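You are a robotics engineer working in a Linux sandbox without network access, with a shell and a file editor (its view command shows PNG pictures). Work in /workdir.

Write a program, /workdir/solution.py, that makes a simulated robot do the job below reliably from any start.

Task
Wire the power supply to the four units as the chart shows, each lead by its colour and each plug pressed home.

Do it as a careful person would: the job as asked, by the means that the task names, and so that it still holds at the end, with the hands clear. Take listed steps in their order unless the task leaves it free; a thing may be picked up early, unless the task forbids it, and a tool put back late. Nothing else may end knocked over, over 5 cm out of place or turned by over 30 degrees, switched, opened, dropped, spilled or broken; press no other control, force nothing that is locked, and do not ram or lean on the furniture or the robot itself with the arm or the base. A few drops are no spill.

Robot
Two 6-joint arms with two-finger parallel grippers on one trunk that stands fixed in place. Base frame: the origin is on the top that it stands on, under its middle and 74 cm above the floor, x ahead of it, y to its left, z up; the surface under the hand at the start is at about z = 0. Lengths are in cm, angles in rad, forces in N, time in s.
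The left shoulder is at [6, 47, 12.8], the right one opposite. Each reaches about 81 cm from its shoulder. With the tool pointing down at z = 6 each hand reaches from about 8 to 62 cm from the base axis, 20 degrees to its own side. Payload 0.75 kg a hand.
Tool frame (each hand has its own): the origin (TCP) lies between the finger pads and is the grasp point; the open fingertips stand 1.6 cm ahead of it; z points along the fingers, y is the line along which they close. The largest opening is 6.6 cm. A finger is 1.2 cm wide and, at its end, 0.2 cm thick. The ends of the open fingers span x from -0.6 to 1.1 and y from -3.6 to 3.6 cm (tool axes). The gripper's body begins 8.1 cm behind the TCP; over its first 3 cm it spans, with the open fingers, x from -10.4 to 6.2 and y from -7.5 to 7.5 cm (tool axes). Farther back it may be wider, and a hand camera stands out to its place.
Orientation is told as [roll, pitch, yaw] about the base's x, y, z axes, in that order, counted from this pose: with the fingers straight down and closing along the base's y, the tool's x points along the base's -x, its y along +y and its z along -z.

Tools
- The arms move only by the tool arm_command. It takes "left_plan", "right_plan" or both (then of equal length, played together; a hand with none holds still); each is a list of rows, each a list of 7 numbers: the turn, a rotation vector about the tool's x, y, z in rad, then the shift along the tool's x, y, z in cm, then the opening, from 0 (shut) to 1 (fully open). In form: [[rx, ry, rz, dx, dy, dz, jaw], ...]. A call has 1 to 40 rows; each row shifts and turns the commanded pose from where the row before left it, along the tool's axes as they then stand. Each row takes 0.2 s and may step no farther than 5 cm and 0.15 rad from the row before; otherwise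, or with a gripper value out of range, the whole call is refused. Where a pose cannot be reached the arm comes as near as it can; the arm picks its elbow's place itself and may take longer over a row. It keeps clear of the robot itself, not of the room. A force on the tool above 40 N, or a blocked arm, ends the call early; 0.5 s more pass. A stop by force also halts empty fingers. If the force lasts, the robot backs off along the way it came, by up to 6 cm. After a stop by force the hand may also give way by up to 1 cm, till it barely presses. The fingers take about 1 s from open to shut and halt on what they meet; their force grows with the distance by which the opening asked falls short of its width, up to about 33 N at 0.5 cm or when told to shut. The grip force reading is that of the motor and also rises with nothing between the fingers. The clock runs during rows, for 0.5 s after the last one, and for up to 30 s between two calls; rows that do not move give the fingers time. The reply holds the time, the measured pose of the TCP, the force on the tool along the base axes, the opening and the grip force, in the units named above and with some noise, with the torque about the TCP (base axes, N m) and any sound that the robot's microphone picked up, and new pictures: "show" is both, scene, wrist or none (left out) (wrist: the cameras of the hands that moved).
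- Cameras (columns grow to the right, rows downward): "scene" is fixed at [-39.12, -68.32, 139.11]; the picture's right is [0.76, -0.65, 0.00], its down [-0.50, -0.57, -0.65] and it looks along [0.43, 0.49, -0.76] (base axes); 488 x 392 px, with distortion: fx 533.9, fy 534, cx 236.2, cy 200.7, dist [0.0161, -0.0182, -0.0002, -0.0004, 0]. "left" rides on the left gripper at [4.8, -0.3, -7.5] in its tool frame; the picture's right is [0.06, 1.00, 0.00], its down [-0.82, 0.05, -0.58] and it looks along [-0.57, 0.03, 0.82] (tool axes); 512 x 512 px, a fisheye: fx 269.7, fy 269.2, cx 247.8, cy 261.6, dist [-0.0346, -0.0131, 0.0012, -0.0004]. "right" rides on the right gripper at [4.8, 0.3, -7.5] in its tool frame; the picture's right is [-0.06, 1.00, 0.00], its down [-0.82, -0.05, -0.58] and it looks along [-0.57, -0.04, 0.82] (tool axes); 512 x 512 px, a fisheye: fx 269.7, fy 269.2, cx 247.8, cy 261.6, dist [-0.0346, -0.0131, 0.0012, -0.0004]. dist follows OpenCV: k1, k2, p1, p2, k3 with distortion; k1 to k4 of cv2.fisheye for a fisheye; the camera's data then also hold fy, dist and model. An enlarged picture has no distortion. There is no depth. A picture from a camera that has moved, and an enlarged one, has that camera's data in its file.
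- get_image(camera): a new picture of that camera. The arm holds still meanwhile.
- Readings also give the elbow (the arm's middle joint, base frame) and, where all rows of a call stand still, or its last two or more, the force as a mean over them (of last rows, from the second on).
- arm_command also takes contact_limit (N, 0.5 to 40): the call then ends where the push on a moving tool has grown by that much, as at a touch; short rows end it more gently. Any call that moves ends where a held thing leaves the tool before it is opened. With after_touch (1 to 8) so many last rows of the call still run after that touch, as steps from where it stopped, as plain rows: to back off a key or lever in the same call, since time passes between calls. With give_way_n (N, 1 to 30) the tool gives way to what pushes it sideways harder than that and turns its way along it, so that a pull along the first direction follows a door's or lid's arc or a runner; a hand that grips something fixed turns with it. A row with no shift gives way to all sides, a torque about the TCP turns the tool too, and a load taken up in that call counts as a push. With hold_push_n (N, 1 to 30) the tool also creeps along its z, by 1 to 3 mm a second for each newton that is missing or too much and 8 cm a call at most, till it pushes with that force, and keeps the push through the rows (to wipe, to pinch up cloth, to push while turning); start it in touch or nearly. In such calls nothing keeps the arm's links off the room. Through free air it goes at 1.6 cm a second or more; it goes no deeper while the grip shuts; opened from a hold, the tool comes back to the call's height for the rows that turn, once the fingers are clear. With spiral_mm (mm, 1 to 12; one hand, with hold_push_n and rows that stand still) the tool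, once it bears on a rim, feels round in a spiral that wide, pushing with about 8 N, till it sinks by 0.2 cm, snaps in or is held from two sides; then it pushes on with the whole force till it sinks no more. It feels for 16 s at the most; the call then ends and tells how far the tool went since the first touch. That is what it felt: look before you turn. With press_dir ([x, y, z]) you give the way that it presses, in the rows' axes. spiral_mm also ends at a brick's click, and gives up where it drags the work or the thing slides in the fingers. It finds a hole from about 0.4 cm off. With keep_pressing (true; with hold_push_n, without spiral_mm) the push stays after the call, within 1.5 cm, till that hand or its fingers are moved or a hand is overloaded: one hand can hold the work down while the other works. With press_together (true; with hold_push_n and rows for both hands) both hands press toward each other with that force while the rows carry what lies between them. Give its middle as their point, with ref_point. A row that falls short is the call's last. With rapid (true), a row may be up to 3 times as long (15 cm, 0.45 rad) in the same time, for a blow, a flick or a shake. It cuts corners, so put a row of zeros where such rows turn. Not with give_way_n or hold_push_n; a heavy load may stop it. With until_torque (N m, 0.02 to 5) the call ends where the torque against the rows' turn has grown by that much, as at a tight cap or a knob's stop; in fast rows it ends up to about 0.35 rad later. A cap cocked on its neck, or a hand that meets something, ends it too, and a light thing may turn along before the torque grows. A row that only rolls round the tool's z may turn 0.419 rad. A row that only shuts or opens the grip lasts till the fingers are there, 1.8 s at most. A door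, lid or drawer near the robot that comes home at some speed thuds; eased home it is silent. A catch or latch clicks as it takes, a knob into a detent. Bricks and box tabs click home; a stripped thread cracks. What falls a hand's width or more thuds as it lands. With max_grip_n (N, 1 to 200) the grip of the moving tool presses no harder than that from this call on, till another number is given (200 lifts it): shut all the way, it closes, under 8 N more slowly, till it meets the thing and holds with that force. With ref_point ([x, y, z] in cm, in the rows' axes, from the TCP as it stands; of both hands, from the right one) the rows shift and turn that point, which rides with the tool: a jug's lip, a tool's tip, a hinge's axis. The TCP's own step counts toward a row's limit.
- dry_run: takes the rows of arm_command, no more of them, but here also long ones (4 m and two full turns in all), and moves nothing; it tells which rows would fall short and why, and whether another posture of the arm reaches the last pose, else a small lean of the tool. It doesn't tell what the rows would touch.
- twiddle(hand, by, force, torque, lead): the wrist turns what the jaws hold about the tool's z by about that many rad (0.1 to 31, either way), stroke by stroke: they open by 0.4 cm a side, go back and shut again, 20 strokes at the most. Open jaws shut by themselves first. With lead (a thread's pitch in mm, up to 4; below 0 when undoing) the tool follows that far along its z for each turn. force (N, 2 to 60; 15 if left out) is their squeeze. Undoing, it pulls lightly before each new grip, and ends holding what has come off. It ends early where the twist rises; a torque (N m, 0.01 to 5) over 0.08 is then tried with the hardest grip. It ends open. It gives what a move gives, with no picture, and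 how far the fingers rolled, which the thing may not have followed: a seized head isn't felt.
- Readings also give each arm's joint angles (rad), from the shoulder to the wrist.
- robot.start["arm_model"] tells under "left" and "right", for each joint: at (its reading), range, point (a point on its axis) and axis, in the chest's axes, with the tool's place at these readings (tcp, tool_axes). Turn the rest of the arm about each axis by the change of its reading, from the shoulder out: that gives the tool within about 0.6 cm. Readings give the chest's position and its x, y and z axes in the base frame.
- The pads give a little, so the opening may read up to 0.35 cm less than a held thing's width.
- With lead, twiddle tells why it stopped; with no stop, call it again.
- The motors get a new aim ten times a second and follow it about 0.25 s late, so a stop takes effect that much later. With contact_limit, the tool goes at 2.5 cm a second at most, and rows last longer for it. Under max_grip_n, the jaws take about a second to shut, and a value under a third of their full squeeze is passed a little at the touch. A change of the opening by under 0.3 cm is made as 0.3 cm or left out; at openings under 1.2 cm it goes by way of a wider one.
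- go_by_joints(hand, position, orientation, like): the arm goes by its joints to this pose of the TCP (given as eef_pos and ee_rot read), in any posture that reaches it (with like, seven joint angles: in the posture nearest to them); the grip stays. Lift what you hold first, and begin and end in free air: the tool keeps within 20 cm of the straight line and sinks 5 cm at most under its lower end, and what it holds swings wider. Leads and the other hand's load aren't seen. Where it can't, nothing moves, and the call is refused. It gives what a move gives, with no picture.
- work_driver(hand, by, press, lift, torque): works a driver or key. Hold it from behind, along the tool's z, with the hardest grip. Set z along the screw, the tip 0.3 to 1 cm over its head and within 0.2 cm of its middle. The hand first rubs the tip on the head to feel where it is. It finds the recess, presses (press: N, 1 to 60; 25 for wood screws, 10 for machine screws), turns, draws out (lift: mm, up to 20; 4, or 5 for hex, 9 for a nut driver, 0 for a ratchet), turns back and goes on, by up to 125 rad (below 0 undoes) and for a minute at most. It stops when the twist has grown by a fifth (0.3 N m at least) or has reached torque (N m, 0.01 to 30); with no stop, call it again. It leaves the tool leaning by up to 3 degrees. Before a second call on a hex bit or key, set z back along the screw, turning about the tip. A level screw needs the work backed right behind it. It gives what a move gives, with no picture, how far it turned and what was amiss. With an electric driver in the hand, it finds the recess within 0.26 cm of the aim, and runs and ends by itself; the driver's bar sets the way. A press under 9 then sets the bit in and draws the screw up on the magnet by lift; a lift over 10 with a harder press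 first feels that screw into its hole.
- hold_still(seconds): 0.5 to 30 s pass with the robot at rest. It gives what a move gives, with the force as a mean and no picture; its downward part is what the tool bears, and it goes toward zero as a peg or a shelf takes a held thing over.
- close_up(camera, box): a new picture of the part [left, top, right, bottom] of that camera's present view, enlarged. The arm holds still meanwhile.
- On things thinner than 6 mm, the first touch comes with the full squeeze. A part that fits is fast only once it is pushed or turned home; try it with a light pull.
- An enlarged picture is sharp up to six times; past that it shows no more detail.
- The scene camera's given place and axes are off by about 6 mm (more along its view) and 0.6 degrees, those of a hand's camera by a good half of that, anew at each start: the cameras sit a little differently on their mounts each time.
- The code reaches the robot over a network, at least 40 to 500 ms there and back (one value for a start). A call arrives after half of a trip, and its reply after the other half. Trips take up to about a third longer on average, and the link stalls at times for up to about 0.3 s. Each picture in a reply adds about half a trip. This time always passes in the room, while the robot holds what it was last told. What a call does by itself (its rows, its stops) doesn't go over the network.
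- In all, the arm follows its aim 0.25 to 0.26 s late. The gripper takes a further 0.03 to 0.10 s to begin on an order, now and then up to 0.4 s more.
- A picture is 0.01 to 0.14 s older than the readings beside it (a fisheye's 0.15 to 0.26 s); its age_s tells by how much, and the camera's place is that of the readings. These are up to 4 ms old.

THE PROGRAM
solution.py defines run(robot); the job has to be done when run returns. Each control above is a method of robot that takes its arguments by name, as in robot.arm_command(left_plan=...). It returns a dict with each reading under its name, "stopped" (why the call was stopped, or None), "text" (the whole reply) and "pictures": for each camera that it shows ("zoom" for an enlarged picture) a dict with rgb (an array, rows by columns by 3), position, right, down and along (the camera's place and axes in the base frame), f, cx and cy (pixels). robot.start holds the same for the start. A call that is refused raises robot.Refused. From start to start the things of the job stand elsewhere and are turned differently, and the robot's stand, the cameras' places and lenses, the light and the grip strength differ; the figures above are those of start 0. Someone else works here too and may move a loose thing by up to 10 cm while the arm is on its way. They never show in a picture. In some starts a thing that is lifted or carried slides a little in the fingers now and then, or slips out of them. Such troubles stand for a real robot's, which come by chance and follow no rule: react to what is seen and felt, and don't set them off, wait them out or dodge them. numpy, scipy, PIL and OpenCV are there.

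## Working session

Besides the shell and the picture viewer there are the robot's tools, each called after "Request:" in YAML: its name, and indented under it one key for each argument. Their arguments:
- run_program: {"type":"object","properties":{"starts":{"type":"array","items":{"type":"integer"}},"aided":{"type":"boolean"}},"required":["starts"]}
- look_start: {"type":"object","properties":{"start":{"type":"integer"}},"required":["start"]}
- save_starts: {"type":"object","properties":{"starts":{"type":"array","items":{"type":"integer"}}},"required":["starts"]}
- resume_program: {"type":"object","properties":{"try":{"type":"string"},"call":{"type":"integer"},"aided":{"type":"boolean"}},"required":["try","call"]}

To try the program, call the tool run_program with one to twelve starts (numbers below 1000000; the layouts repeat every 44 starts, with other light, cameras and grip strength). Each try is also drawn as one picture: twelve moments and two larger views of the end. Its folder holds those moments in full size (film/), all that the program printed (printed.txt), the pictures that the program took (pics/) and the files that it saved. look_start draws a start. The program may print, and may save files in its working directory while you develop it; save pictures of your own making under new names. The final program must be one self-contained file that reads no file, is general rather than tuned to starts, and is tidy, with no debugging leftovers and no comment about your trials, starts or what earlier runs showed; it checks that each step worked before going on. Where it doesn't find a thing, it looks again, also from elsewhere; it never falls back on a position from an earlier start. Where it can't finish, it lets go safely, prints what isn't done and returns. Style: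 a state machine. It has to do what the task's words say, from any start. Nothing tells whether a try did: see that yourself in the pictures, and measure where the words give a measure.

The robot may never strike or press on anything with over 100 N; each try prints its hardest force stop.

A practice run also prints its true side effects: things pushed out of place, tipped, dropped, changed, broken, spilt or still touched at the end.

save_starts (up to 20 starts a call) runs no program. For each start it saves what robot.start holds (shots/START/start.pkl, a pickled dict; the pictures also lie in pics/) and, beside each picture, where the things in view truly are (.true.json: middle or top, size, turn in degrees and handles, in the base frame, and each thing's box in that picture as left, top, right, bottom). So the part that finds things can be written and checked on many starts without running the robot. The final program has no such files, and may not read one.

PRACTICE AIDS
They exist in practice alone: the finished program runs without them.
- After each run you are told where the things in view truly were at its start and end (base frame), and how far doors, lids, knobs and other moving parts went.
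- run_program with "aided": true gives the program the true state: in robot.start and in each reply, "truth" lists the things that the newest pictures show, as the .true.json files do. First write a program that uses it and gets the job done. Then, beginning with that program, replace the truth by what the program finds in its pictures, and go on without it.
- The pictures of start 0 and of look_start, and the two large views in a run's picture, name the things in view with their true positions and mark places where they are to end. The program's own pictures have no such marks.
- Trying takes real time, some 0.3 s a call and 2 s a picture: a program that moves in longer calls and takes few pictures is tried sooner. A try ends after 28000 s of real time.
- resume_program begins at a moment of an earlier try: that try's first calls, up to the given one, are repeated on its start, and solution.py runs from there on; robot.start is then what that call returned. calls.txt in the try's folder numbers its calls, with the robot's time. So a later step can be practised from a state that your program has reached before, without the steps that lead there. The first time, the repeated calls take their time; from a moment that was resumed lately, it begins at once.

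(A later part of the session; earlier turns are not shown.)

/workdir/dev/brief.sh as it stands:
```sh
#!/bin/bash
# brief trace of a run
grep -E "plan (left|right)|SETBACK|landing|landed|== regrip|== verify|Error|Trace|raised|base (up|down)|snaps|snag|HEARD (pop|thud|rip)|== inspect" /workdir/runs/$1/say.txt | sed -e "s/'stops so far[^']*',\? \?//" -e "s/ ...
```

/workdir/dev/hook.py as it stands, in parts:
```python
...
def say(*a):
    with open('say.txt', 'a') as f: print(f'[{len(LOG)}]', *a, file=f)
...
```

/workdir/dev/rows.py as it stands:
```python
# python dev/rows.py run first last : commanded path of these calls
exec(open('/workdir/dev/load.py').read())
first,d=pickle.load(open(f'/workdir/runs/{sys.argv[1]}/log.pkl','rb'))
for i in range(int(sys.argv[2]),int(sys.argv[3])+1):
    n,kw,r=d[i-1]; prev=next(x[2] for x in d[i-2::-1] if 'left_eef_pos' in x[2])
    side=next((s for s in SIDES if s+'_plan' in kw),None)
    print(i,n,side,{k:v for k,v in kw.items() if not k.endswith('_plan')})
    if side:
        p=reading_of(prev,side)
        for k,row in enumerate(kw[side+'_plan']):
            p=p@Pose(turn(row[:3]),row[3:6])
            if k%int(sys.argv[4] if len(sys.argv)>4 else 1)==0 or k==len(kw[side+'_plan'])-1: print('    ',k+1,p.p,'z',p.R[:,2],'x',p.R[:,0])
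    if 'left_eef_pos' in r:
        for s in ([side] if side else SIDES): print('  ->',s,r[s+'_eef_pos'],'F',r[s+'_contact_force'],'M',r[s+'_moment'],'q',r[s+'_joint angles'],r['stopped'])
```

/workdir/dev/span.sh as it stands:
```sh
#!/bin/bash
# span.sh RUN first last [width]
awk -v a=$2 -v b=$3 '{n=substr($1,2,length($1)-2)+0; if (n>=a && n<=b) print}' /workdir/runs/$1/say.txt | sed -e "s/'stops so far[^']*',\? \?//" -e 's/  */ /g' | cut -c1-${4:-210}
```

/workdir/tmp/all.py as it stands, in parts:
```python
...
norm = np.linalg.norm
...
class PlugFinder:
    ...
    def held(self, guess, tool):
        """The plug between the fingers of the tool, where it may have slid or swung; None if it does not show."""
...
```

View /workdir/tmp/m.png

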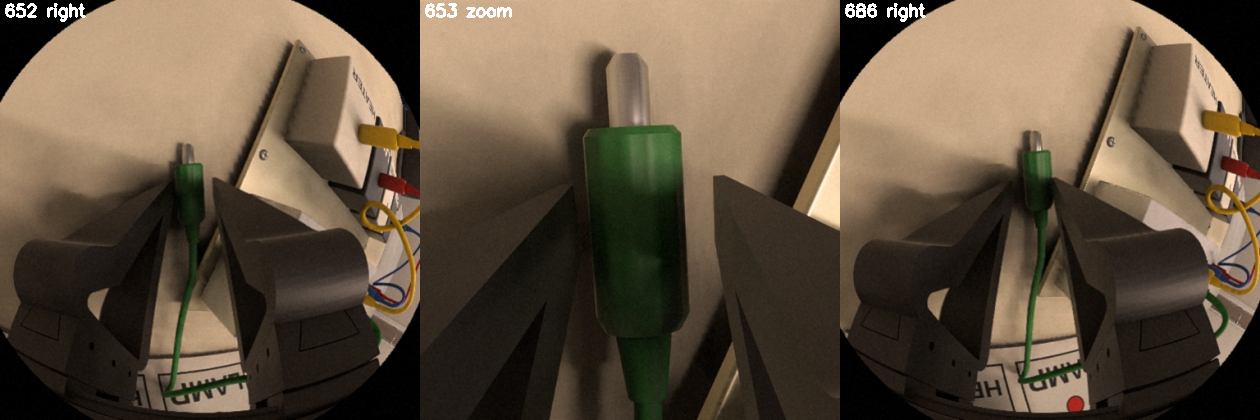

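```bash
cd /workdir && cat src/60_room.py
```

```text
# ---------------------------------------------------------------- what the hand must keep clear of

# Balls that fill the hand: x, y, z in tool axes and radius. A finger's y counts from its pad.
FINGER_BALLS = np.array([(x, y, z, r) for xs, y, z, r in (
    ((-0.3, 0.45), 0.05, 1.3, 0.3), ((-0.45, 0.6), 0.2, 0.45, 0.45), ((-0.7, 0.7), 0.35, -0.6, 0.65),
    ((-1.0, 0.9), 0.65, -2.0, 0.9), ((-1.4, 1.2), 1.3, -3.9, 1.25), ((-0.7, 0.6), 1.6, -6.0, 1.4)) for x in xs])
HAND_BALLS = np.array([(x, y, -8.25, 1.35) for x in (-2.2, 1.4) for y in np.linspace(-6.3, 6.3, 7)]
                      + [(x, y, z, 1.9) for x, z in ((-9.0, -11.3), (-7.0, -12.6), (-9.2, -13.0)) for y in (-0.8, 0.8)]
                      + [(4.9, 0, -8.0, 1.45), (3.3, 0, -9.2, 1.1), (-4.5, 0, -11.0, 1.6)]
                      + [(0, 0, -11.5, 3.3), (0, 0, -15.5, 3.3), (0, 0, -20.0, 4.0)])
BULK_BALLS = np.array([(0, y, z, r) for ys, z, r in (((-2.5, 2.5), -1.0, 2.0), ((-3.5, 3.5), -5.0, 3.0),
                                                     ((-5.0, 0.0, 5.0), -8.5, 3.2)) for y in ys]
                      + [(4.5, 0, -8.0, 2.0), (-7.5, 0, -12.0, 3.8), (0, 0, -13.5, 4.0), (0, 0, -20.0, 4.5)])
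FOREARM_RADIUS = 4.0

# This far to the right of the base's middle the bench holds things of other jobs, up to this height.
WORKPLACE_END, CLUTTER = 42.0, 10.0


def hand_balls(opening, held=None):
    balls = [(FINGER_BALLS + [0, opening / 2, 0, 0]) * [1, side, 1, 1] for side in (1, -1)] + [HAND_BALLS]
    if held is not None:
        balls.append(np.c_[held.at(np.array([-1.8, -0.7, 0.7, 2.0])), [0.4, 0.65, 0.65, 0.3]])
    return np.vstack(balls)


def arm_bulk(kinematics, pose):
    """A few large balls round the hand and the forearm, as the other arm has to mind them."""
    _, elbow, wrist, _ = kinematics.solve(pose.R, pose.p)
    return np.vstack([np.c_[pose(BULK_BALLS[:, :3]), BULK_BALLS[:, 3]],
                      np.c_[np.linspace(wrist, elbow, 6), np.full(6, FOREARM_RADIUS)]]) + [0, 0, 0, 1.5]


def beyond(excess):
    """Distance to a solid, from how far a point lies beyond each of its faces."""
    return norm(np.maximum(excess, 0), axis=-1) + np.minimum(excess.max(axis=-1), 0)


class Room:
    """The machine base, the chart, the robot's own stands and the leads, as far as they are known."""

    def __init__(self, calibration):
        self.calibration, self.chart = calibration, None
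        self.seated, self.other_arm = {}, np.zeros((0, 4))
        self.loose = {colour: [] for colour in HUES}
        self.stands = [(0.0, 0.0, 5.7, 10.5), (-1.0, 0.0, 3.2, 40.0)]
        for kinematics in calibration.kinematics.values():
            x, y, _ = kinematics.shoulder
            self.stands += [(x, y, 12.0, 12.0), (x, y, 9.0, 18.0), (x - 10, y, 10.0, 10.0), (x - 19, y, 11.0, 10.0)]

    def supposing(self, colour, loose, number=None):
        """The room as it would be with that lead's loose plugs elsewhere, and one more in the socket number."""
        room = copy.copy(self)
        room.loose = {**self.loose, colour: loose}
        room.seated = self.seated if number is None else {**self.seated, number: colour}
        return room

    def beside(self, kinematics, pose):
        """The room with that arm in it, its tool at pose."""
        room = copy.copy(self)
        room.other_arm = arm_bulk(kinematics, pose)
        return room

    def socket(self, number):
        return self.calibration.base()(SOCKETS[number])

    def home(self, number):
        """A plug as it sits when it is pressed home in that socket."""
        return Plug(self.socket(number) + (PIN_TIP - HOME_DEPTH) * UP, -UP)

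    def plugs(self, colour):
        return [self.home(number) for number, own in self.seated.items() if own == colour] + self.loose[colour]

    def cords(self, colours=HUES):
        """The runs that the cords may take; the arch between two seated plugs may have flopped to either side."""
        runs = []
        for colour in colours:
            if len(self.plugs(colour)) == 2:
                run = cord_between(*self.plugs(colour))
                flops = turns_about(unit(run[-1] - run[0]), rad([-70, 0, 70]))
                runs += [run] if self.loose[colour] else list(run[0] + (run[1::2] - run[0]) @ flops)
        return runs

    def twin(self, colour, plug):
        return next((other for other in self.plugs(colour) if other is not plug), None)

    def foot_within(self, run, margin):
        """The foot of the base that stands inside the cord's loop or within margin of it; None if there is none."""
        for foot in self.calibration.base()(FEET):
            inside = cv2.pointPolygonTest(run[:, None, :2].astype(np.float32), foot[:2].tolist(), True)
            if inside > -margin and norm(run[[0, -1]] - foot, axis=1).sum() < CORD_LENGTH and run[:, 2].min() < 2:
                return foot
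        return None

    def under_plate(self, points):
        return np.all(np.abs(self.calibration.base().local(points)) < BLOCKS[1, 1], axis=-1)

    def on_bench(self, points):
        """Whether the points lie well off the left arm's stand and the bench's edges behind and beside it."""
        x, y, _ = np.moveaxis(points - self.calibration.kinematics["left"].shoulder, -1, 0)
        return (x > -2) & (y < 2) & (np.hypot(x, y) > 20)

    def to_base(self, points):
        local = self.calibration.base().local(points)[..., None, :]
        return beyond(np.maximum(BLOCKS[:, 0] - local, local - BLOCKS[:, 1])).min(axis=-1)

    def to_chart(self, points):
        """Until the chart has been seen, all the space behind the base is kept free for it."""
        chart = self.chart or self.calibration.base() @ Pose(p=[0, BLOCKS[1, 1, 1] - CHART_FRONT, 0])
        x, y, z = np.moveaxis(chart.local(points), -1, 0)
        face = np.maximum(z * np.cos(CHART_LEAN) - (y - CHART_FRONT) * np.sin(CHART_LEAN), z - CHART_HEIGHT)
        return beyond(np.stack([np.abs(x) - CHART_HALF_WIDTH * (1 if self.chart else 2), face], axis=-1))

    def to_cords(self, points, colours=HUES):
        return cdist(points, np.concatenate(self.cords(colours) + [np.full((1, 3), 1e3)])).min(axis=1)

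    def distance(self, points, but=None):
        """From the points to the nearest hard thing other than the table and the plug at the place but.

        A loose plug rolls aside, so only its core counts."""
        points = np.asarray(points, float)
        nearest = np.minimum(self.to_base(points), self.to_chart(points))
        along = self.calibration.base().local(points)[..., 0]
        nearest = np.minimum(nearest, beyond(np.stack([WORKPLACE_END - along, points[..., 2] - CLUTTER], axis=-1)))
        for x, y, radius, height in self.stands:
            excess = np.stack([norm(points[..., :2] - [x, y], axis=-1) - radius, points[..., 2] - height], axis=-1)
            nearest = np.minimum(nearest, beyond(excess))
        to_arm = cdist(points.reshape(-1, 3), self.other_arm[:, :3]) - self.other_arm[:, 3]
        nearest = np.minimum(nearest, to_arm.min(axis=1, initial=np.inf).reshape(nearest.shape))
        for plug in itertools.chain(*map(self.plugs, HUES)):
            if but is None or norm(plug.centre - but) > 1.1:
                along = np.clip((points - plug.centre) @ plug.axis, -1.7, 1.3)
                radius = BODY_RADIUS if plug.centre[2] > TOP else 0.25
                nearest = np.minimum(nearest, norm(points - plug.at(along), axis=-1) - radius)
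        return nearest
```

```bash
cd /workdir && cat > dev/landfit.py <<'EOF'
import re,glob,sys,numpy as np
np.set_printoptions(precision=2,suppress=True)
f=lambda s:np.array([float(x) for x in re.findall(r'-?\d+\.?\d*',s)])
rows=[];wr=lambda a:(a+180)%360-180
for path in sorted(glob.glob('/workdir/runs/02[5-9]_*/say.txt')+glob.glob('/workdir/runs/0[3-9]*_*/say.txt')):
    cs=None
    for l in open(path):
        if ' plan left' in l or ' plan right' in l: sock=l.split(']')[2].strip()
        if ' landing ' in l and ' cs ' in l: cs,b=f(l.split(' cs ')[1])[:2]
        if ' landed ' in l and cs is not None and 'TRUE' in l:
            t=[(f(a),int(y),int(tt)) for a,y,tt in re.findall(r'(\[[^\]]*\]) y(-?\d+) t(\d+)',l.split('TRUE')[1])]
            if len(t)<2: continue
            t.sort(key=lambda x:x[0][2]); tw,held=t; d=tw[0][:2]-held[0][:2]
            rows.append((wr(cs-b),wr(np.degrees(np.arctan2(d[1],d[0]))-b),np.linalg.norm(d),sock,b))
a=np.array([r[:3] for r in rows]); print(len(a))
for lo,hi in ((-180,-75),(-75,-45),(-45,-15),(-15,15),(15,45),(45,75),(75,180)):
    m=(a[:,0]>=lo)&(a[:,0]<hi)
    if m.any(): print(lo,hi,m.sum(),'swing',np.median(a[m,1]).round(1),a[m,1].std().round(1),'reach',np.percentile(a[m,2],[10,50,90]))
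print(np.polyfit(a[:,0],a[:,1],1))
from collections import Counter
print(Counter((r[3],int(round(r[4],-1))) for r in rows if r[3] in 'ABCD'))
EOF
python dev/landfit.py; cat dev/relays.py | head -30; python dev/relays.py 037 2>&1 | tail -40
```

```text
95
-180 -75 18 swing -13.7 26.7 reach [ 8.15 13.71 17.89]
-75 -45 19 swing -3.5 10.0 reach [13.44 16.69 20.57]
-45 -15 9 swing -1.1 5.7 reach [14.88 16.68 20.22]
-15 15 2 swing 4.4 1.3 reach [17.28 18.3  19.32]
15 45 12 swing 6.8 4.7 reach [16.23 19.4  21.08]
45 75 17 swing 8.6 6.5 reach [13.87 16.11 18.33]
75 180 18 swing 10.6 3.5 reach [14.79 16.86 21.58]
[0.1  2.96]
Counter({('D', -130): 5, ('D', -140): 3, ('D', -60): 3, ('A', 40): 3, ('D', -70): 3, ('A', 50): 2, ('D', -150): 1, ('D', -110): 1, ('D', -120): 1, ('D', -50): 1, ('A', 90): 1, ('A', 70): 1, ('A', 60): 1, ('D', -80): 1, ('D', -100): 1})
exec(open('/workdir/dev/load.py').read())
import re
def trues(t): return [(np.array(eval(a)),float(y),float(k)) for a,y,k in re.findall(r'(\[[^\]]*\]) y(-?\d+) t(\d+)',t.split('TRUE')[1])]
rows=[]
for f in sys.argv[1:]:
    f=f.replace('runs/','')
    try: first,d=pickle.load(open(f'/workdir/runs/{f}/log.pkl','rb'))
    except Exception: continue
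    L=[(int(m[1]),m[2]) for m in (re.match(r'\[(\d+)\] +(.*)',l) for l in open(f'/workdir/runs/{f}/say.txt')) if m]
    for k,(n,t) in enumerate(L):
        if not t.startswith('== relay'): continue
        colour=t.split()[2]
        plan=next(b for a,b in L[k::-1] if b.startswith('plan '))
        g=next(((a,b) for a,b in L[k+1:k+4] if b.startswith('grip')),None)
        note=next((b for a,b in L[k+1:] if b.startswith('note '+colour) and a<n+40),None)
        if g is None or note is None or 'LIFT' in plan or 'overhang' in plan: continue
        side=plan.split()[1]; ang=float(plan.split()[2]); tool=reading_of(d[g[0]-1][2],side)
        h=heading_of(-np.sign(ang)*cord_side(tool.R)); at=tool(UP)
        T=trues(note)
        if len(T)<2: continue
        T.sort(key=lambda x:norm(x[0]-at)); (p,y,tl),(q,qy,_)=T
        anchor=q if q[2]>5 else q+RELIEF_END*level(rad(qy+90))
        b=heading_of(at-anchor); h2=rad(y+90)
        rows.append((q[2]>5,np.degrees(wrapped(h-b)),np.degrees(wrapped(h2-b)),norm((at-anchor)[:2]),norm((p-anchor)[:2]),norm((p-at)[:2]),f[:3]+'_'+f[9:],n))
for seated in (True,False):
    print('seated' if seated else 'loose','skew planned>got (reach planned>got) miss')
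    print(' | '.join(f'{r[1]:.0f}>{r[2]:.0f} ({r[3]:.0f}>{r[4]:.0f}) {r[5]:.0f}' for r in sorted(rows,key=lambda r:r[1]) if r[0]==seated))
seated skew planned>got (reach planned>got) miss

loose skew planned>got (reach planned>got) miss
```

```bash
cd /workdir && python dev/relays.py runs/025_* runs/027_* runs/03* 2>&1 | tail; grep -h " plan " runs/037_*/say.txt | awk '{print $6}' | sort -n | tr '\n' ' '; echo; for s in 20 21 29; do echo "== $s"; ./dev/brief.sh 037_start$s 175 | grep -v "land"; done
```

```text
seated skew planned>got (reach planned>got) miss
-78>-10 (18>14) 4 | -77>-10 (18>14) 4 | -76>-158 (18>20) 3 | -73>4 (17>13) 5 | -38>142 (18>18) 0 | -33>154 (20>12) 8 | -28>-35 (19>16) 4 | -26>-68 (18>18) 0 | -25>-69 (18>17) 1 | -22>6 (20>22) 3 | -7>-141 (20>9) 11 | -5>-26 (19>19) 0 | -3>-41 (18>7) 12 | -3>-45 (18>7) 12 | -3>-52 (18>6) 12 | -2>-68 (20>8) 12 | -1>-54 (20>9) 11 | -1>-50 (20>9) 12 | 2>-4 (20>20) 1 | 7>-19 (20>11) 9 | 23>-45 (20>9) 11 | 52>10 (19>23) 3 | 52>6 (18>16) 2 | 53>6 (18>16) 1 | 53>7 (18>15) 3 | 73>21 (18>21) 5
loose skew planned>got (reach planned>got) miss
-60>-59 (5>5) 0 | -53>-61 (10>9) 1 | -52>-59 (10>10) 0 | -47>-56 (5>6) 1 | -46>-61 (11>11) 1 | -46>-49 (6>6) 0 | -42>-60 (12>12) 1 | -42>-52 (13>13) 0 | -38>-42 (20>20) 2 | -38>-37 (15>15) 1 | -38>-58 (13>13) 0 | -33>-53 (13>13) 1 | -33>-51 (12>12) 0 | -32>-50 (14>14) 1 | -32>-49 (14>14) 0 | -30>-45 (9>8) 1 | -30>-50 (13>13) 0 | -26>-51 (12>12) 1 | -25>-46 (15>15) 0 | -21>-44 (16>16) 0 | -13>-42 (15>15) 1 | -5>-33 (16>15) 1 | -2>-14 (18>17) 1 | -1>-39 (11>10) 1 | 14>41 (16>17) 0 | 15>-32 (15>15) 0 | 18>43 (15>16) 1 | 22>38 (16>16) 0 | 27>48 (15>14) 0 | 28>51 (14>15) 1 | 38>52 (12>12) 0 | 42>58 (9>9) 1 | 49>63 (8>8) 1 | 50>58 (10>10) 1 | 51>52 (3>4) 1 | 59>59 (11>10) 0
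2.6 2.7 2.8 2.9 3.0 3.3 3.3 3.4 3.6 3.7 3.8 4.0 4.1 4.1 4.3 4.4 4.4 4.6 4.7 5.0 5.0 5.0 5.0 5.1 5.1 5.1 5.2 5.3 5.3 5.6 5.6 5.6 5.6 5.6 5.6 5.7 5.8 5.8 5.9 6.0 6.0 6.0 6.0 6.1 6.1 6.2 6.3 6.4 6.5 6.5 6.5 6.5 6.5 6.5 6.6 6.6 6.6 6.7 6.7 6.9 7.0 7.0 7.0 7.1 7.1 7.2 7.2 7.3 7.3 7.4 7.6 7.7 7.9 8.1 8.1 8.3 8.3 8.3 8.5 8.7 8.9 9.2 9.2 9.3 9.5 9.6 10.4 10.5 10.7 11.0 11.1 11.1 11.2 11.2 11.2 11.3 11.4 11.6 11.7 12.3 12.4 12.4 12.8 13.3 13.5 13.5 13.5 13.8 14.0 14.1 14.7 14.8 14.9 15.1 15.7 16.5 16.8 17.8 19.4 21.1 29.4 29.5 30.0 30.3 30.7 30.7 30.7 31.2 32.4 32.4 33.6 
== 20
[38] plan right -90 cost 5.2 red [16.34 2.14 0.67] [ 6.02 -23.1 0.64] LIFT left [-9.9 -7.9 5. ]
[74] raised [ 1.08 -0.46 1.72] [-3.2, 5.5, -27.8] 5.58
[75] base up [([32.5, 9.4, 3.1], -92.0, 5)] TRUE [16.0, 1.5, 2.8] y83 t91 [15.6, -2.3, 0.7] y82 t90
[87] base down [([32.3, 9.4, 2.3], -92.0, 0)] TRUE [6.2, -23.2, 0.7] y151 t89 [9.5, -23.0, 0.7] y143 t90
[95] plan right 52 cost 7.2 red [ 9.45 -22.71 0.48] LAMP 
[138] plan left 52 cost 2.8 red [12.78 14.05 1.08] A 
[154] !! SETBACK pick the left arm was stopped ['stopped in row 1 (left hand): the force on the tool passed its limit at 40 N  measured one']
[162] plan left 52 cost 2.9 red [12.8 14.07 1.03] A 
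[206] plan left 52 cost 9.6 yellow [28.95 31.56 0.7 ] HEATER 
[248] plan left 52 cost 5.1 yellow [12.36 4.41 0.77] C 
[288] plan left 52 cost 7.4 blue [31.94 37.97 0.81] PUMP 
[332] plan left 44 cost 6.1 blue [10.03 10.05 0.71] B 
[342] !! SETBACK pick the blue plug is not where it was []
[360] plan left -70 cost 14.8 blue [21.49 1.84 0.92] [11.23 9.72 0.64] overhang 11.3 
[369] !! SETBACK relay the left arm has no free way []
[371] !! SETBACK relay the left arm has no free way []
[373] !! SETBACK relay the left arm has no free way []
[381] plan left 44 cost 6.0 blue [21.27 9.8 1.42] B 
[419] plan right 52 cost 11.0 green [ 29.41 -15.51 0.82] D 
[463] plan right 58 cost 7.6 green [32.44 -8.55 1.11] BRUSH 
[500] == verify green t=724 wall=1934
[505] == verify green t=734 wall=1948
[506] wall 1953
== 21
[32] plan left 52 cost 7.0 yellow [30.11 34.76 0.66] HEATER 
[68] plan left 52 cost 4.1 yellow [12.09 6.68 1.03] C 
[112] plan left 52 cost 6.9 blue [25.09 44.71 0.6 ] PUMP 
[151] plan left 52 cost 5.3 blue [36.07 35.12 1.31] B 
[203] plan right 44 cost 11.4 green [ 15.15 -14.45 0.34] D 
[215] HEARD thud
[216] !! SETBACK carry the right arm was stopped []
[224] plan right 52 cost 10.5 green [ 14.33 -15.45 0.77] D 
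[266] == inspect green t=383 wall=951
[270] == regrip green t=386 wall=959
[297] plan right 58 cost 10.4 green [ 51.24 -14.08 0.51] BRUSH 
[332] plan right -70 cost 6.5 red [17.82 -8.41 0.47] [14.19 8.41 0.64] 
[353] plan left 52 cost 12.4 red [14.21 8.16 0.4 ] LAMP 
[429] plan left 58 cost 5.0 red [ 7.37 10.95 0.8 ] A 
[464] == verify red t=624 wall=1759
[468] == verify red t=630 wall=1773
[469] wall 1780
== 29
[42] plan left -70 cost 6.5 yellow [15.4 20. 0.63] [ 5.27 11.2 0.64] LIFT right [ 9.9 -8.24 4.94]
[73] raised [0.08 0.66 2.54] [-5.3, -2.1, -25.1] 5.62
[74] base up [([33.2, 12.7, 3.2], -87.0, 5)] TRUE [15.7, 24.3, 0.7] y84 t90 [15.0, 20.4, 3.7] y84 t91
[86] base down [([33.0, 12.7, 2.3], -87.0, 0)] TRUE [-7.9, 23.3, 0.7] y102 t90 [5.0, 11.0, 0.7] y-179 t90
[94] plan left 52 cost 7.3 yellow [-7.8 23.2 0.36] HEATER 
[130] plan left 52 cost 3.3 yellow [14.29 6.37 0.91] C 
[178] plan left 52 cost 6.6 blue [15.43 36.25 0.72] PUMP 
[214] plan left 44 cost 4.4 blue [10.29 14.72 0.71] B 
[240] !! SETBACK pick the blue plug keeps moving away []
[248] plan left 52 cost 5.6 blue [12.95 12.19 0.69] B 
[299] plan right -105 cost 6.7 green [ 29.44 -19.74 0.47] [ 11.51 -19.83 0.64] 
[320] plan right 44 cost 12.4 green [ 11.8 -19.88 0.68] D 
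[356] plan right 64 cost 9.2 green [49.49 -8.9 1.24] BRUSH 
[391] == inspect green t=593 wall=1550
[397] == regrip green t=602 wall=1562
[425] plan right 52 cost 6.6 red [ 18.41 -11.53 0.49] [ 5.03 -16.27 0.64] 
[452] plan right 52 cost 14.7 red [ 8.97 -3.27 0.76] LAMP 
[487] plan left 52 cost 11.1 red [34.21 -5.27 1.43] A 
[519] == verify red t=774 wall=2018
[523] == verify red t=780 wall=2026
[524] wall 2032
```

```bash
cd /workdir && ./dev/span.sh 037_start21 203 224 190 | grep -vE "look (left|right)|== choose|relax|note red|== make|== find"; python dev/rows.py 037_start21 215 216 6; python - <<'EOF'
import pickle
f,d=pickle.load(open('/workdir/runs/037_start21/log.pkl','rb'))
for i in (215,216): print(d[i-1][2]['text'][:330].replace('\n',' '))
EOF
./dev/span.sh 037_start20 144 156 190 | grep -vE "look (left|right)|== choose|relax|note red|== make|== find";  python dev/rows.py 037_start20 152 154 1
```

```text
[203] note green ['[ 15.15 -14.45 0.34] ax[-0.97 -0.24 -0.01] s0.97', '[ 14.08 -10.3 0.32] ax[-0.97 -0.24 -0.03] s0.97'] 2 TRUE [14.7, -10.3, 0.7] y105 t90 [15.7, -14.4, 0.7] y104 t90
[203] plan right 44 cost 11.4 green [ 15.15 -14.45 0.34] D 
[203] == pick green t=299 wall=689
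[205] loose [ 15.41 -14.35 0.64] ax[-0.97 -0.24 -0.06] s0.97 inhand [0.09 0.07 8.57] F 3.6 TRUE [14.7, -10.3, 0.7] y105 t90 [15.7, -14.4, 0.7] y104 t90
[207] loose [ 15.26 -14.43 0.64] ax[-0.97 -0.24 -0.07] s0.97 inhand [1.07 0.35 3.62] F -5.1 TRUE [14.7, -10.3, 0.7] y105 t90 [15.7, -14.4, 0.7] y104 t90
[212] loose [ 15.28 -14.4 0.64] ax[-0.97 -0.24 -0.01] s0.97 inhand [0.11 0.11 1.34] F -3.5 TRUE [14.7, -10.3, 0.7] y105 t90 [15.7, -14.4, 0.7] y104 t90
[213] grip 0.0 1.15 [ 16.25 -14.27 1.55]
[214] picked 1.15 [0.11 0.11 1.34] ax[ 0.74 -0. 0.67] s0.97
[214] == carry green t=316 wall=719
[215] HEARD thud
[216] !! SETBACK carry the right arm was stopped []
[216] == recover green t=320 wall=728
[218] grip 2.6 2.6 [ 15.97 -14.4 6.9 ]
[224] note green ['[ 14.33 -15.45 0.77] ax[-0.97 -0.18 -0.16] s0.97', '[ 13.61 -10.34 0.66] ax[-0.98 -0.13 -0.16] s0.95'] 2 TRUE [13.8, -10.3, 0.7] y102 t90 [14.5, -15.5, 0.7] y102 t90
[224] plan right 52 cost 10.5 green [ 14.33 -15.45 0.77] D 
[224] == pick green t=329 wall=745
215 arm_command right {}
     1 [ 16.29 -14.45   6.41] z [-0.65 -0.16 -0.74] x [-0.73 -0.15  0.67]
     7 [ 16.18 -13.96  23.73] z [-0.2  -0.06 -0.98] x [-0.95 -0.22  0.21]
     13 [ 27.31 -13.43  30.03] z [ 0.16  0.33 -0.93] x [-0.98 -0.1  -0.2 ]
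     19 [ 44.63 -13.05  30.17] z [ 0.41  0.7  -0.58] x [-0.9   0.21 -0.38]
     25 [ 46.07 -13.03  30.17] z [ 0.43  0.72 -0.54] x [-0.89  0.24 -0.39]
  -> right [15.83, -14.27, 15.65] F [1.7, 3.4, 2.4] M [-0.24, 0.16, 0.08] q [1.08, 0.162, 0.0, 1.679, 0.347, 1.63, 0.822] stopped in row 5 (right hand): the held thing left the tool; the commanded pose is now the measured one
216 arm_command right {}
     1 [ 16.01 -14.08  14.83] z [-0.5  -0.11 -0.86] x [-0.84 -0.2   0.51]
     5 [ 16.09 -14.03   7.13] z [-0.65 -0.14 -0.75] x [-0.73 -0.17  0.66]
  -> right [16.14, -13.92, 7.62] F [2.1, 0.4, 4.7] M [-0.26, 0.13, 0.15] q [1.0, 0.387, 0.0, 1.73, 0.485, 1.569, 0.627] None
t: 317.9 left_eef_pos: [29.8, 43.83, 29.96] left_ee_rot: [-0.031, 0.0, -0.031] left_contact_force: [1.4, -0.4, 1.9] left_moment: [0.04, 0.08, 0.04] left_opening: 6.55 left_gripper_force: 0.1 left_joint angles: [0.105, -0.367, 0.0, 1.702, 0.033, 1.805, 0.08] left_elbow: [0.8, 47.51, 42.9] right_eef_pos: [15.83, -14.27, 15.65] rig
t: 319.5 left_eef_pos: [29.8, 43.83, 29.96] left_ee_rot: [-0.031, 0.0, -0.031] left_contact_force: [1.7, -1.0, 2.4] left_moment: [0.05, 0.07, 0.02] left_opening: 6.55 left_gripper_force: 0.0 left_joint angles: [0.105, -0.367, 0.0, 1.702, 0.033, 1.805, 0.08] left_elbow: [0.8, 47.51, 42.9] right_eef_pos: [16.14, -13.92, 7.62] righ
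[147] loose [12.86 13.89 1.05] ax[-0.96 -0.08 -0.26] s0.97 inhand [0.01 0.04 1.59] F 3.8 TRUE [12.8, 13.7, 1.0] y83 t75 [28.0, 6.3, 6.0] y-161 t1
[150] loose [12.88 13.73 0.64] ax[-0.98 -0.06 -0.21] s0.96 inhand [-0.26 -0.6 1.51] F 2.1 TRUE [12.7, 13.6, 1.0] y84 t72 [28.0, 6.3, 6.0] y-161 t1
[153] loose [12.73 13.73 0.87] ax[-0.94 -0.07 -0.34] s0.97 inhand [ 0.04 -0.57 1.3 ] F 16.3 TRUE [12.7, 13.5, 1.1] y82 t69 [28.0, 6.3, 6.0] y-161 t1
[154] !! SETBACK pick the left arm was stopped ['stopped in row 1 (left hand): the force on the tool passed its limit at 40 N (the readings are from after the stop); the commanded pose is no
[154] == recover red t=244 wall=489
[156] grip 2.6 2.57 [13.15 14.42 1.97]
152 get_image None {'camera': 'left'}
153 close_up None {'camera': 'left', 'box': [165, 161, 310, 306]}
154 arm_command left {}
     1 [13.23 13.62  2.41] z [-0.35 -0.25 -0.9 ] x [-0.94  0.05  0.35]
  -> left [13.17, 13.97, 2.52] F [-3.3, 4.8, 0.5] M [-0.11, -0.27, 0.05] q [1.075, 0.169, 0.0, 2.19, 0.66, 0.878, 0.627] stopped in row 1 (left hand): the force on the tool passed its limit at 40 N (the readings are from after the stop); the commanded pose is now the measured one
```

```bash
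cd /workdir && ./dev/span.sh 037_start20 332 381 190 | grep -vE "look (left|right)|== choose|relax|note (red|green)|== make|== find"; cat dev/t_why.py
```

```text
[332] note blue ['[10.03 10.05 0.71] ax[-0.68 -0.73 -0.09] s0.98'] 1 TRUE [10.1, 9.8, 0.8] y134 t85 [28.4, 19.5, 6.0] y-31 t0
[332] plan left 44 cost 6.1 blue [10.03 10.05 0.71] B 
[332] == pick blue t=472 wall=1195
[334] loose [10.02 9.91 0.64] ax[-0.67 -0.74 -0.07] s0.97 inhand [ 0.14 -0.31 8.65] F 4.7 TRUE [10.1, 9.8, 0.8] y134 t85 [28.4, 19.5, 6.0] y-31 t0
[336] loose [10.03 9.95 0.64] ax[-0.67 -0.74 -0.07] s0.97 inhand [ 0.38 -0.5 4.48] F 3.1 TRUE [10.1, 9.8, 0.8] y134 t85 [28.4, 19.5, 6.0] y-31 t0
[338] loose [9.91 8.78 0.64] ax[-0.74 -0.66 -0.13] s0.96 inhand [ 0.69 -0.72 3.75] F 4.4 TRUE [10.0, 8.7, 0.7] y129 t90 [28.4, 19.5, 6.0] y-31 t0
[340] loose [9.81 6.65 0.64] ax[-0.84 -0.54 -0.06] s0.96 inhand [ 1.21 -1.33 4.23] F 1.8 TRUE [9.9, 6.4, 0.7] y122 t90 [28.4, 19.5, 6.0] y-31 t0
[342] !! SETBACK pick the blue plug is not where it was []
[342] == recover blue t=488 wall=1234
[344] grip 2.6 2.57 [11.09 7.97 2.89]
[346] feel [0. 0. 4.] [12.33 9.92 9.49] [ 0.7 -1.3 -8.3]
[350] note blue ['[21.53 1.71 0.77] ax[-0.01 -1. -0.04] s0.97'] 1 TRUE [21.4, 1.5, 0.8] y177 t84 [28.4, 19.5, 6.0] y-31 t0
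[354] note blue ['[21.51 1.79 0.8 ] ax[ 0.03 -1. 0.04] s0.98'] 1 TRUE [21.4, 1.5, 0.8] y177 t84 [28.4, 19.5, 6.0] y-31 t0
[354] == plan_tug blue t=506 wall=1278
[360] note blue ['[21.49 1.84 0.92] ax[ 0.08 -0.99 -0.1 ] s0.98'] 1 TRUE [21.4, 1.5, 0.8] y177 t84 [28.4, 19.5, 6.0] y-31 t0
[360] traced 3333333333333333332222222222 under 0 foot -4.5
[360] plan left -70 cost 14.8 blue [21.49 1.84 0.92] [11.23 9.72 0.64] overhang 11.3 
[360] == pinch_cord blue t=517 wall=1305
[365] bear 10.0 [19.22 12.87 3.89]
[368] grip 0.0 0.2 [19.1 13.23 3.45]
[369] == relay blue t=541 wall=1373
[369] !! SETBACK relay the left arm has no free way []
[369] == recover blue t=541 wall=1374
[371] == relay blue t=544 wall=1385
[371] !! SETBACK relay the left arm has no free way []
[371] == recover blue t=544 wall=1386
[373] == relay blue t=547 wall=1400
[373] !! SETBACK relay the left arm has no free way []
[373] == recover blue t=547 wall=1401
[374] feel [ -0. -0. -10.5] [19.28 13.45 11.61] [ 0.8 -1.3 5.6]
[376] grip 2.6 2.61 [19.24 13.47 11.31]
[381] note blue ['[21.27 9.8 1.42] ax[ 0.42 -0.7 -0.58] s0.96'] 1 TRUE [21.2, 9.6, 1.4] y-145 t56 [28.4, 19.5, 6.0] y-31 t2
[381] plan left 44 cost 6.0 blue [21.27 9.8 1.42] B 
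[381] == pick blue t=562 wall=1450
# t_why.py run colour call call : plans from these views
exec(open('/workdir/dev/load.py').read())
run,colour=sys.argv[1:3]
cell,views,tr=at_calls(run,list(map(int,sys.argv[3:])))
room=cell.room
wiring=_RUNS[run][1][0]['wiring']
found=PlugFinder(views,colour,cell.calibration.base()).search(lambda q: room.to_chart(np.linspace([v.pose.p for v in views],q,30)).min()>.4)
found=[p for p in found if all(norm(p.centre-room.home(n).centre)>2 for n in room.seated)]
room.loose[colour]=found[:sum(n not in room.seated for n in wiring[colour])]
print({SOCKET_NAMES[n]:room.socket(n) for n in wiring[colour]},[(p.centre,round(np.degrees(heading_of(p.axis)))) for p in room.loose[colour]])
T=Tactics(room,colour,wiring[colour])
for kind,plans in (('direct',T.direct_plans()),('relay',T.relay_plans())):
    for p in sorted(plans,key=by_cost)[:4]:
        print(kind,round(p.cost,1),p.side,round(np.degrees(p.grasp.angle)),'g',round(p.grasp.cost,1),SOCKET_NAMES[p.socket] if p.spot is None else (p.spot.centre,round(np.degrees(heading_of(p.spot.axis)))))
```

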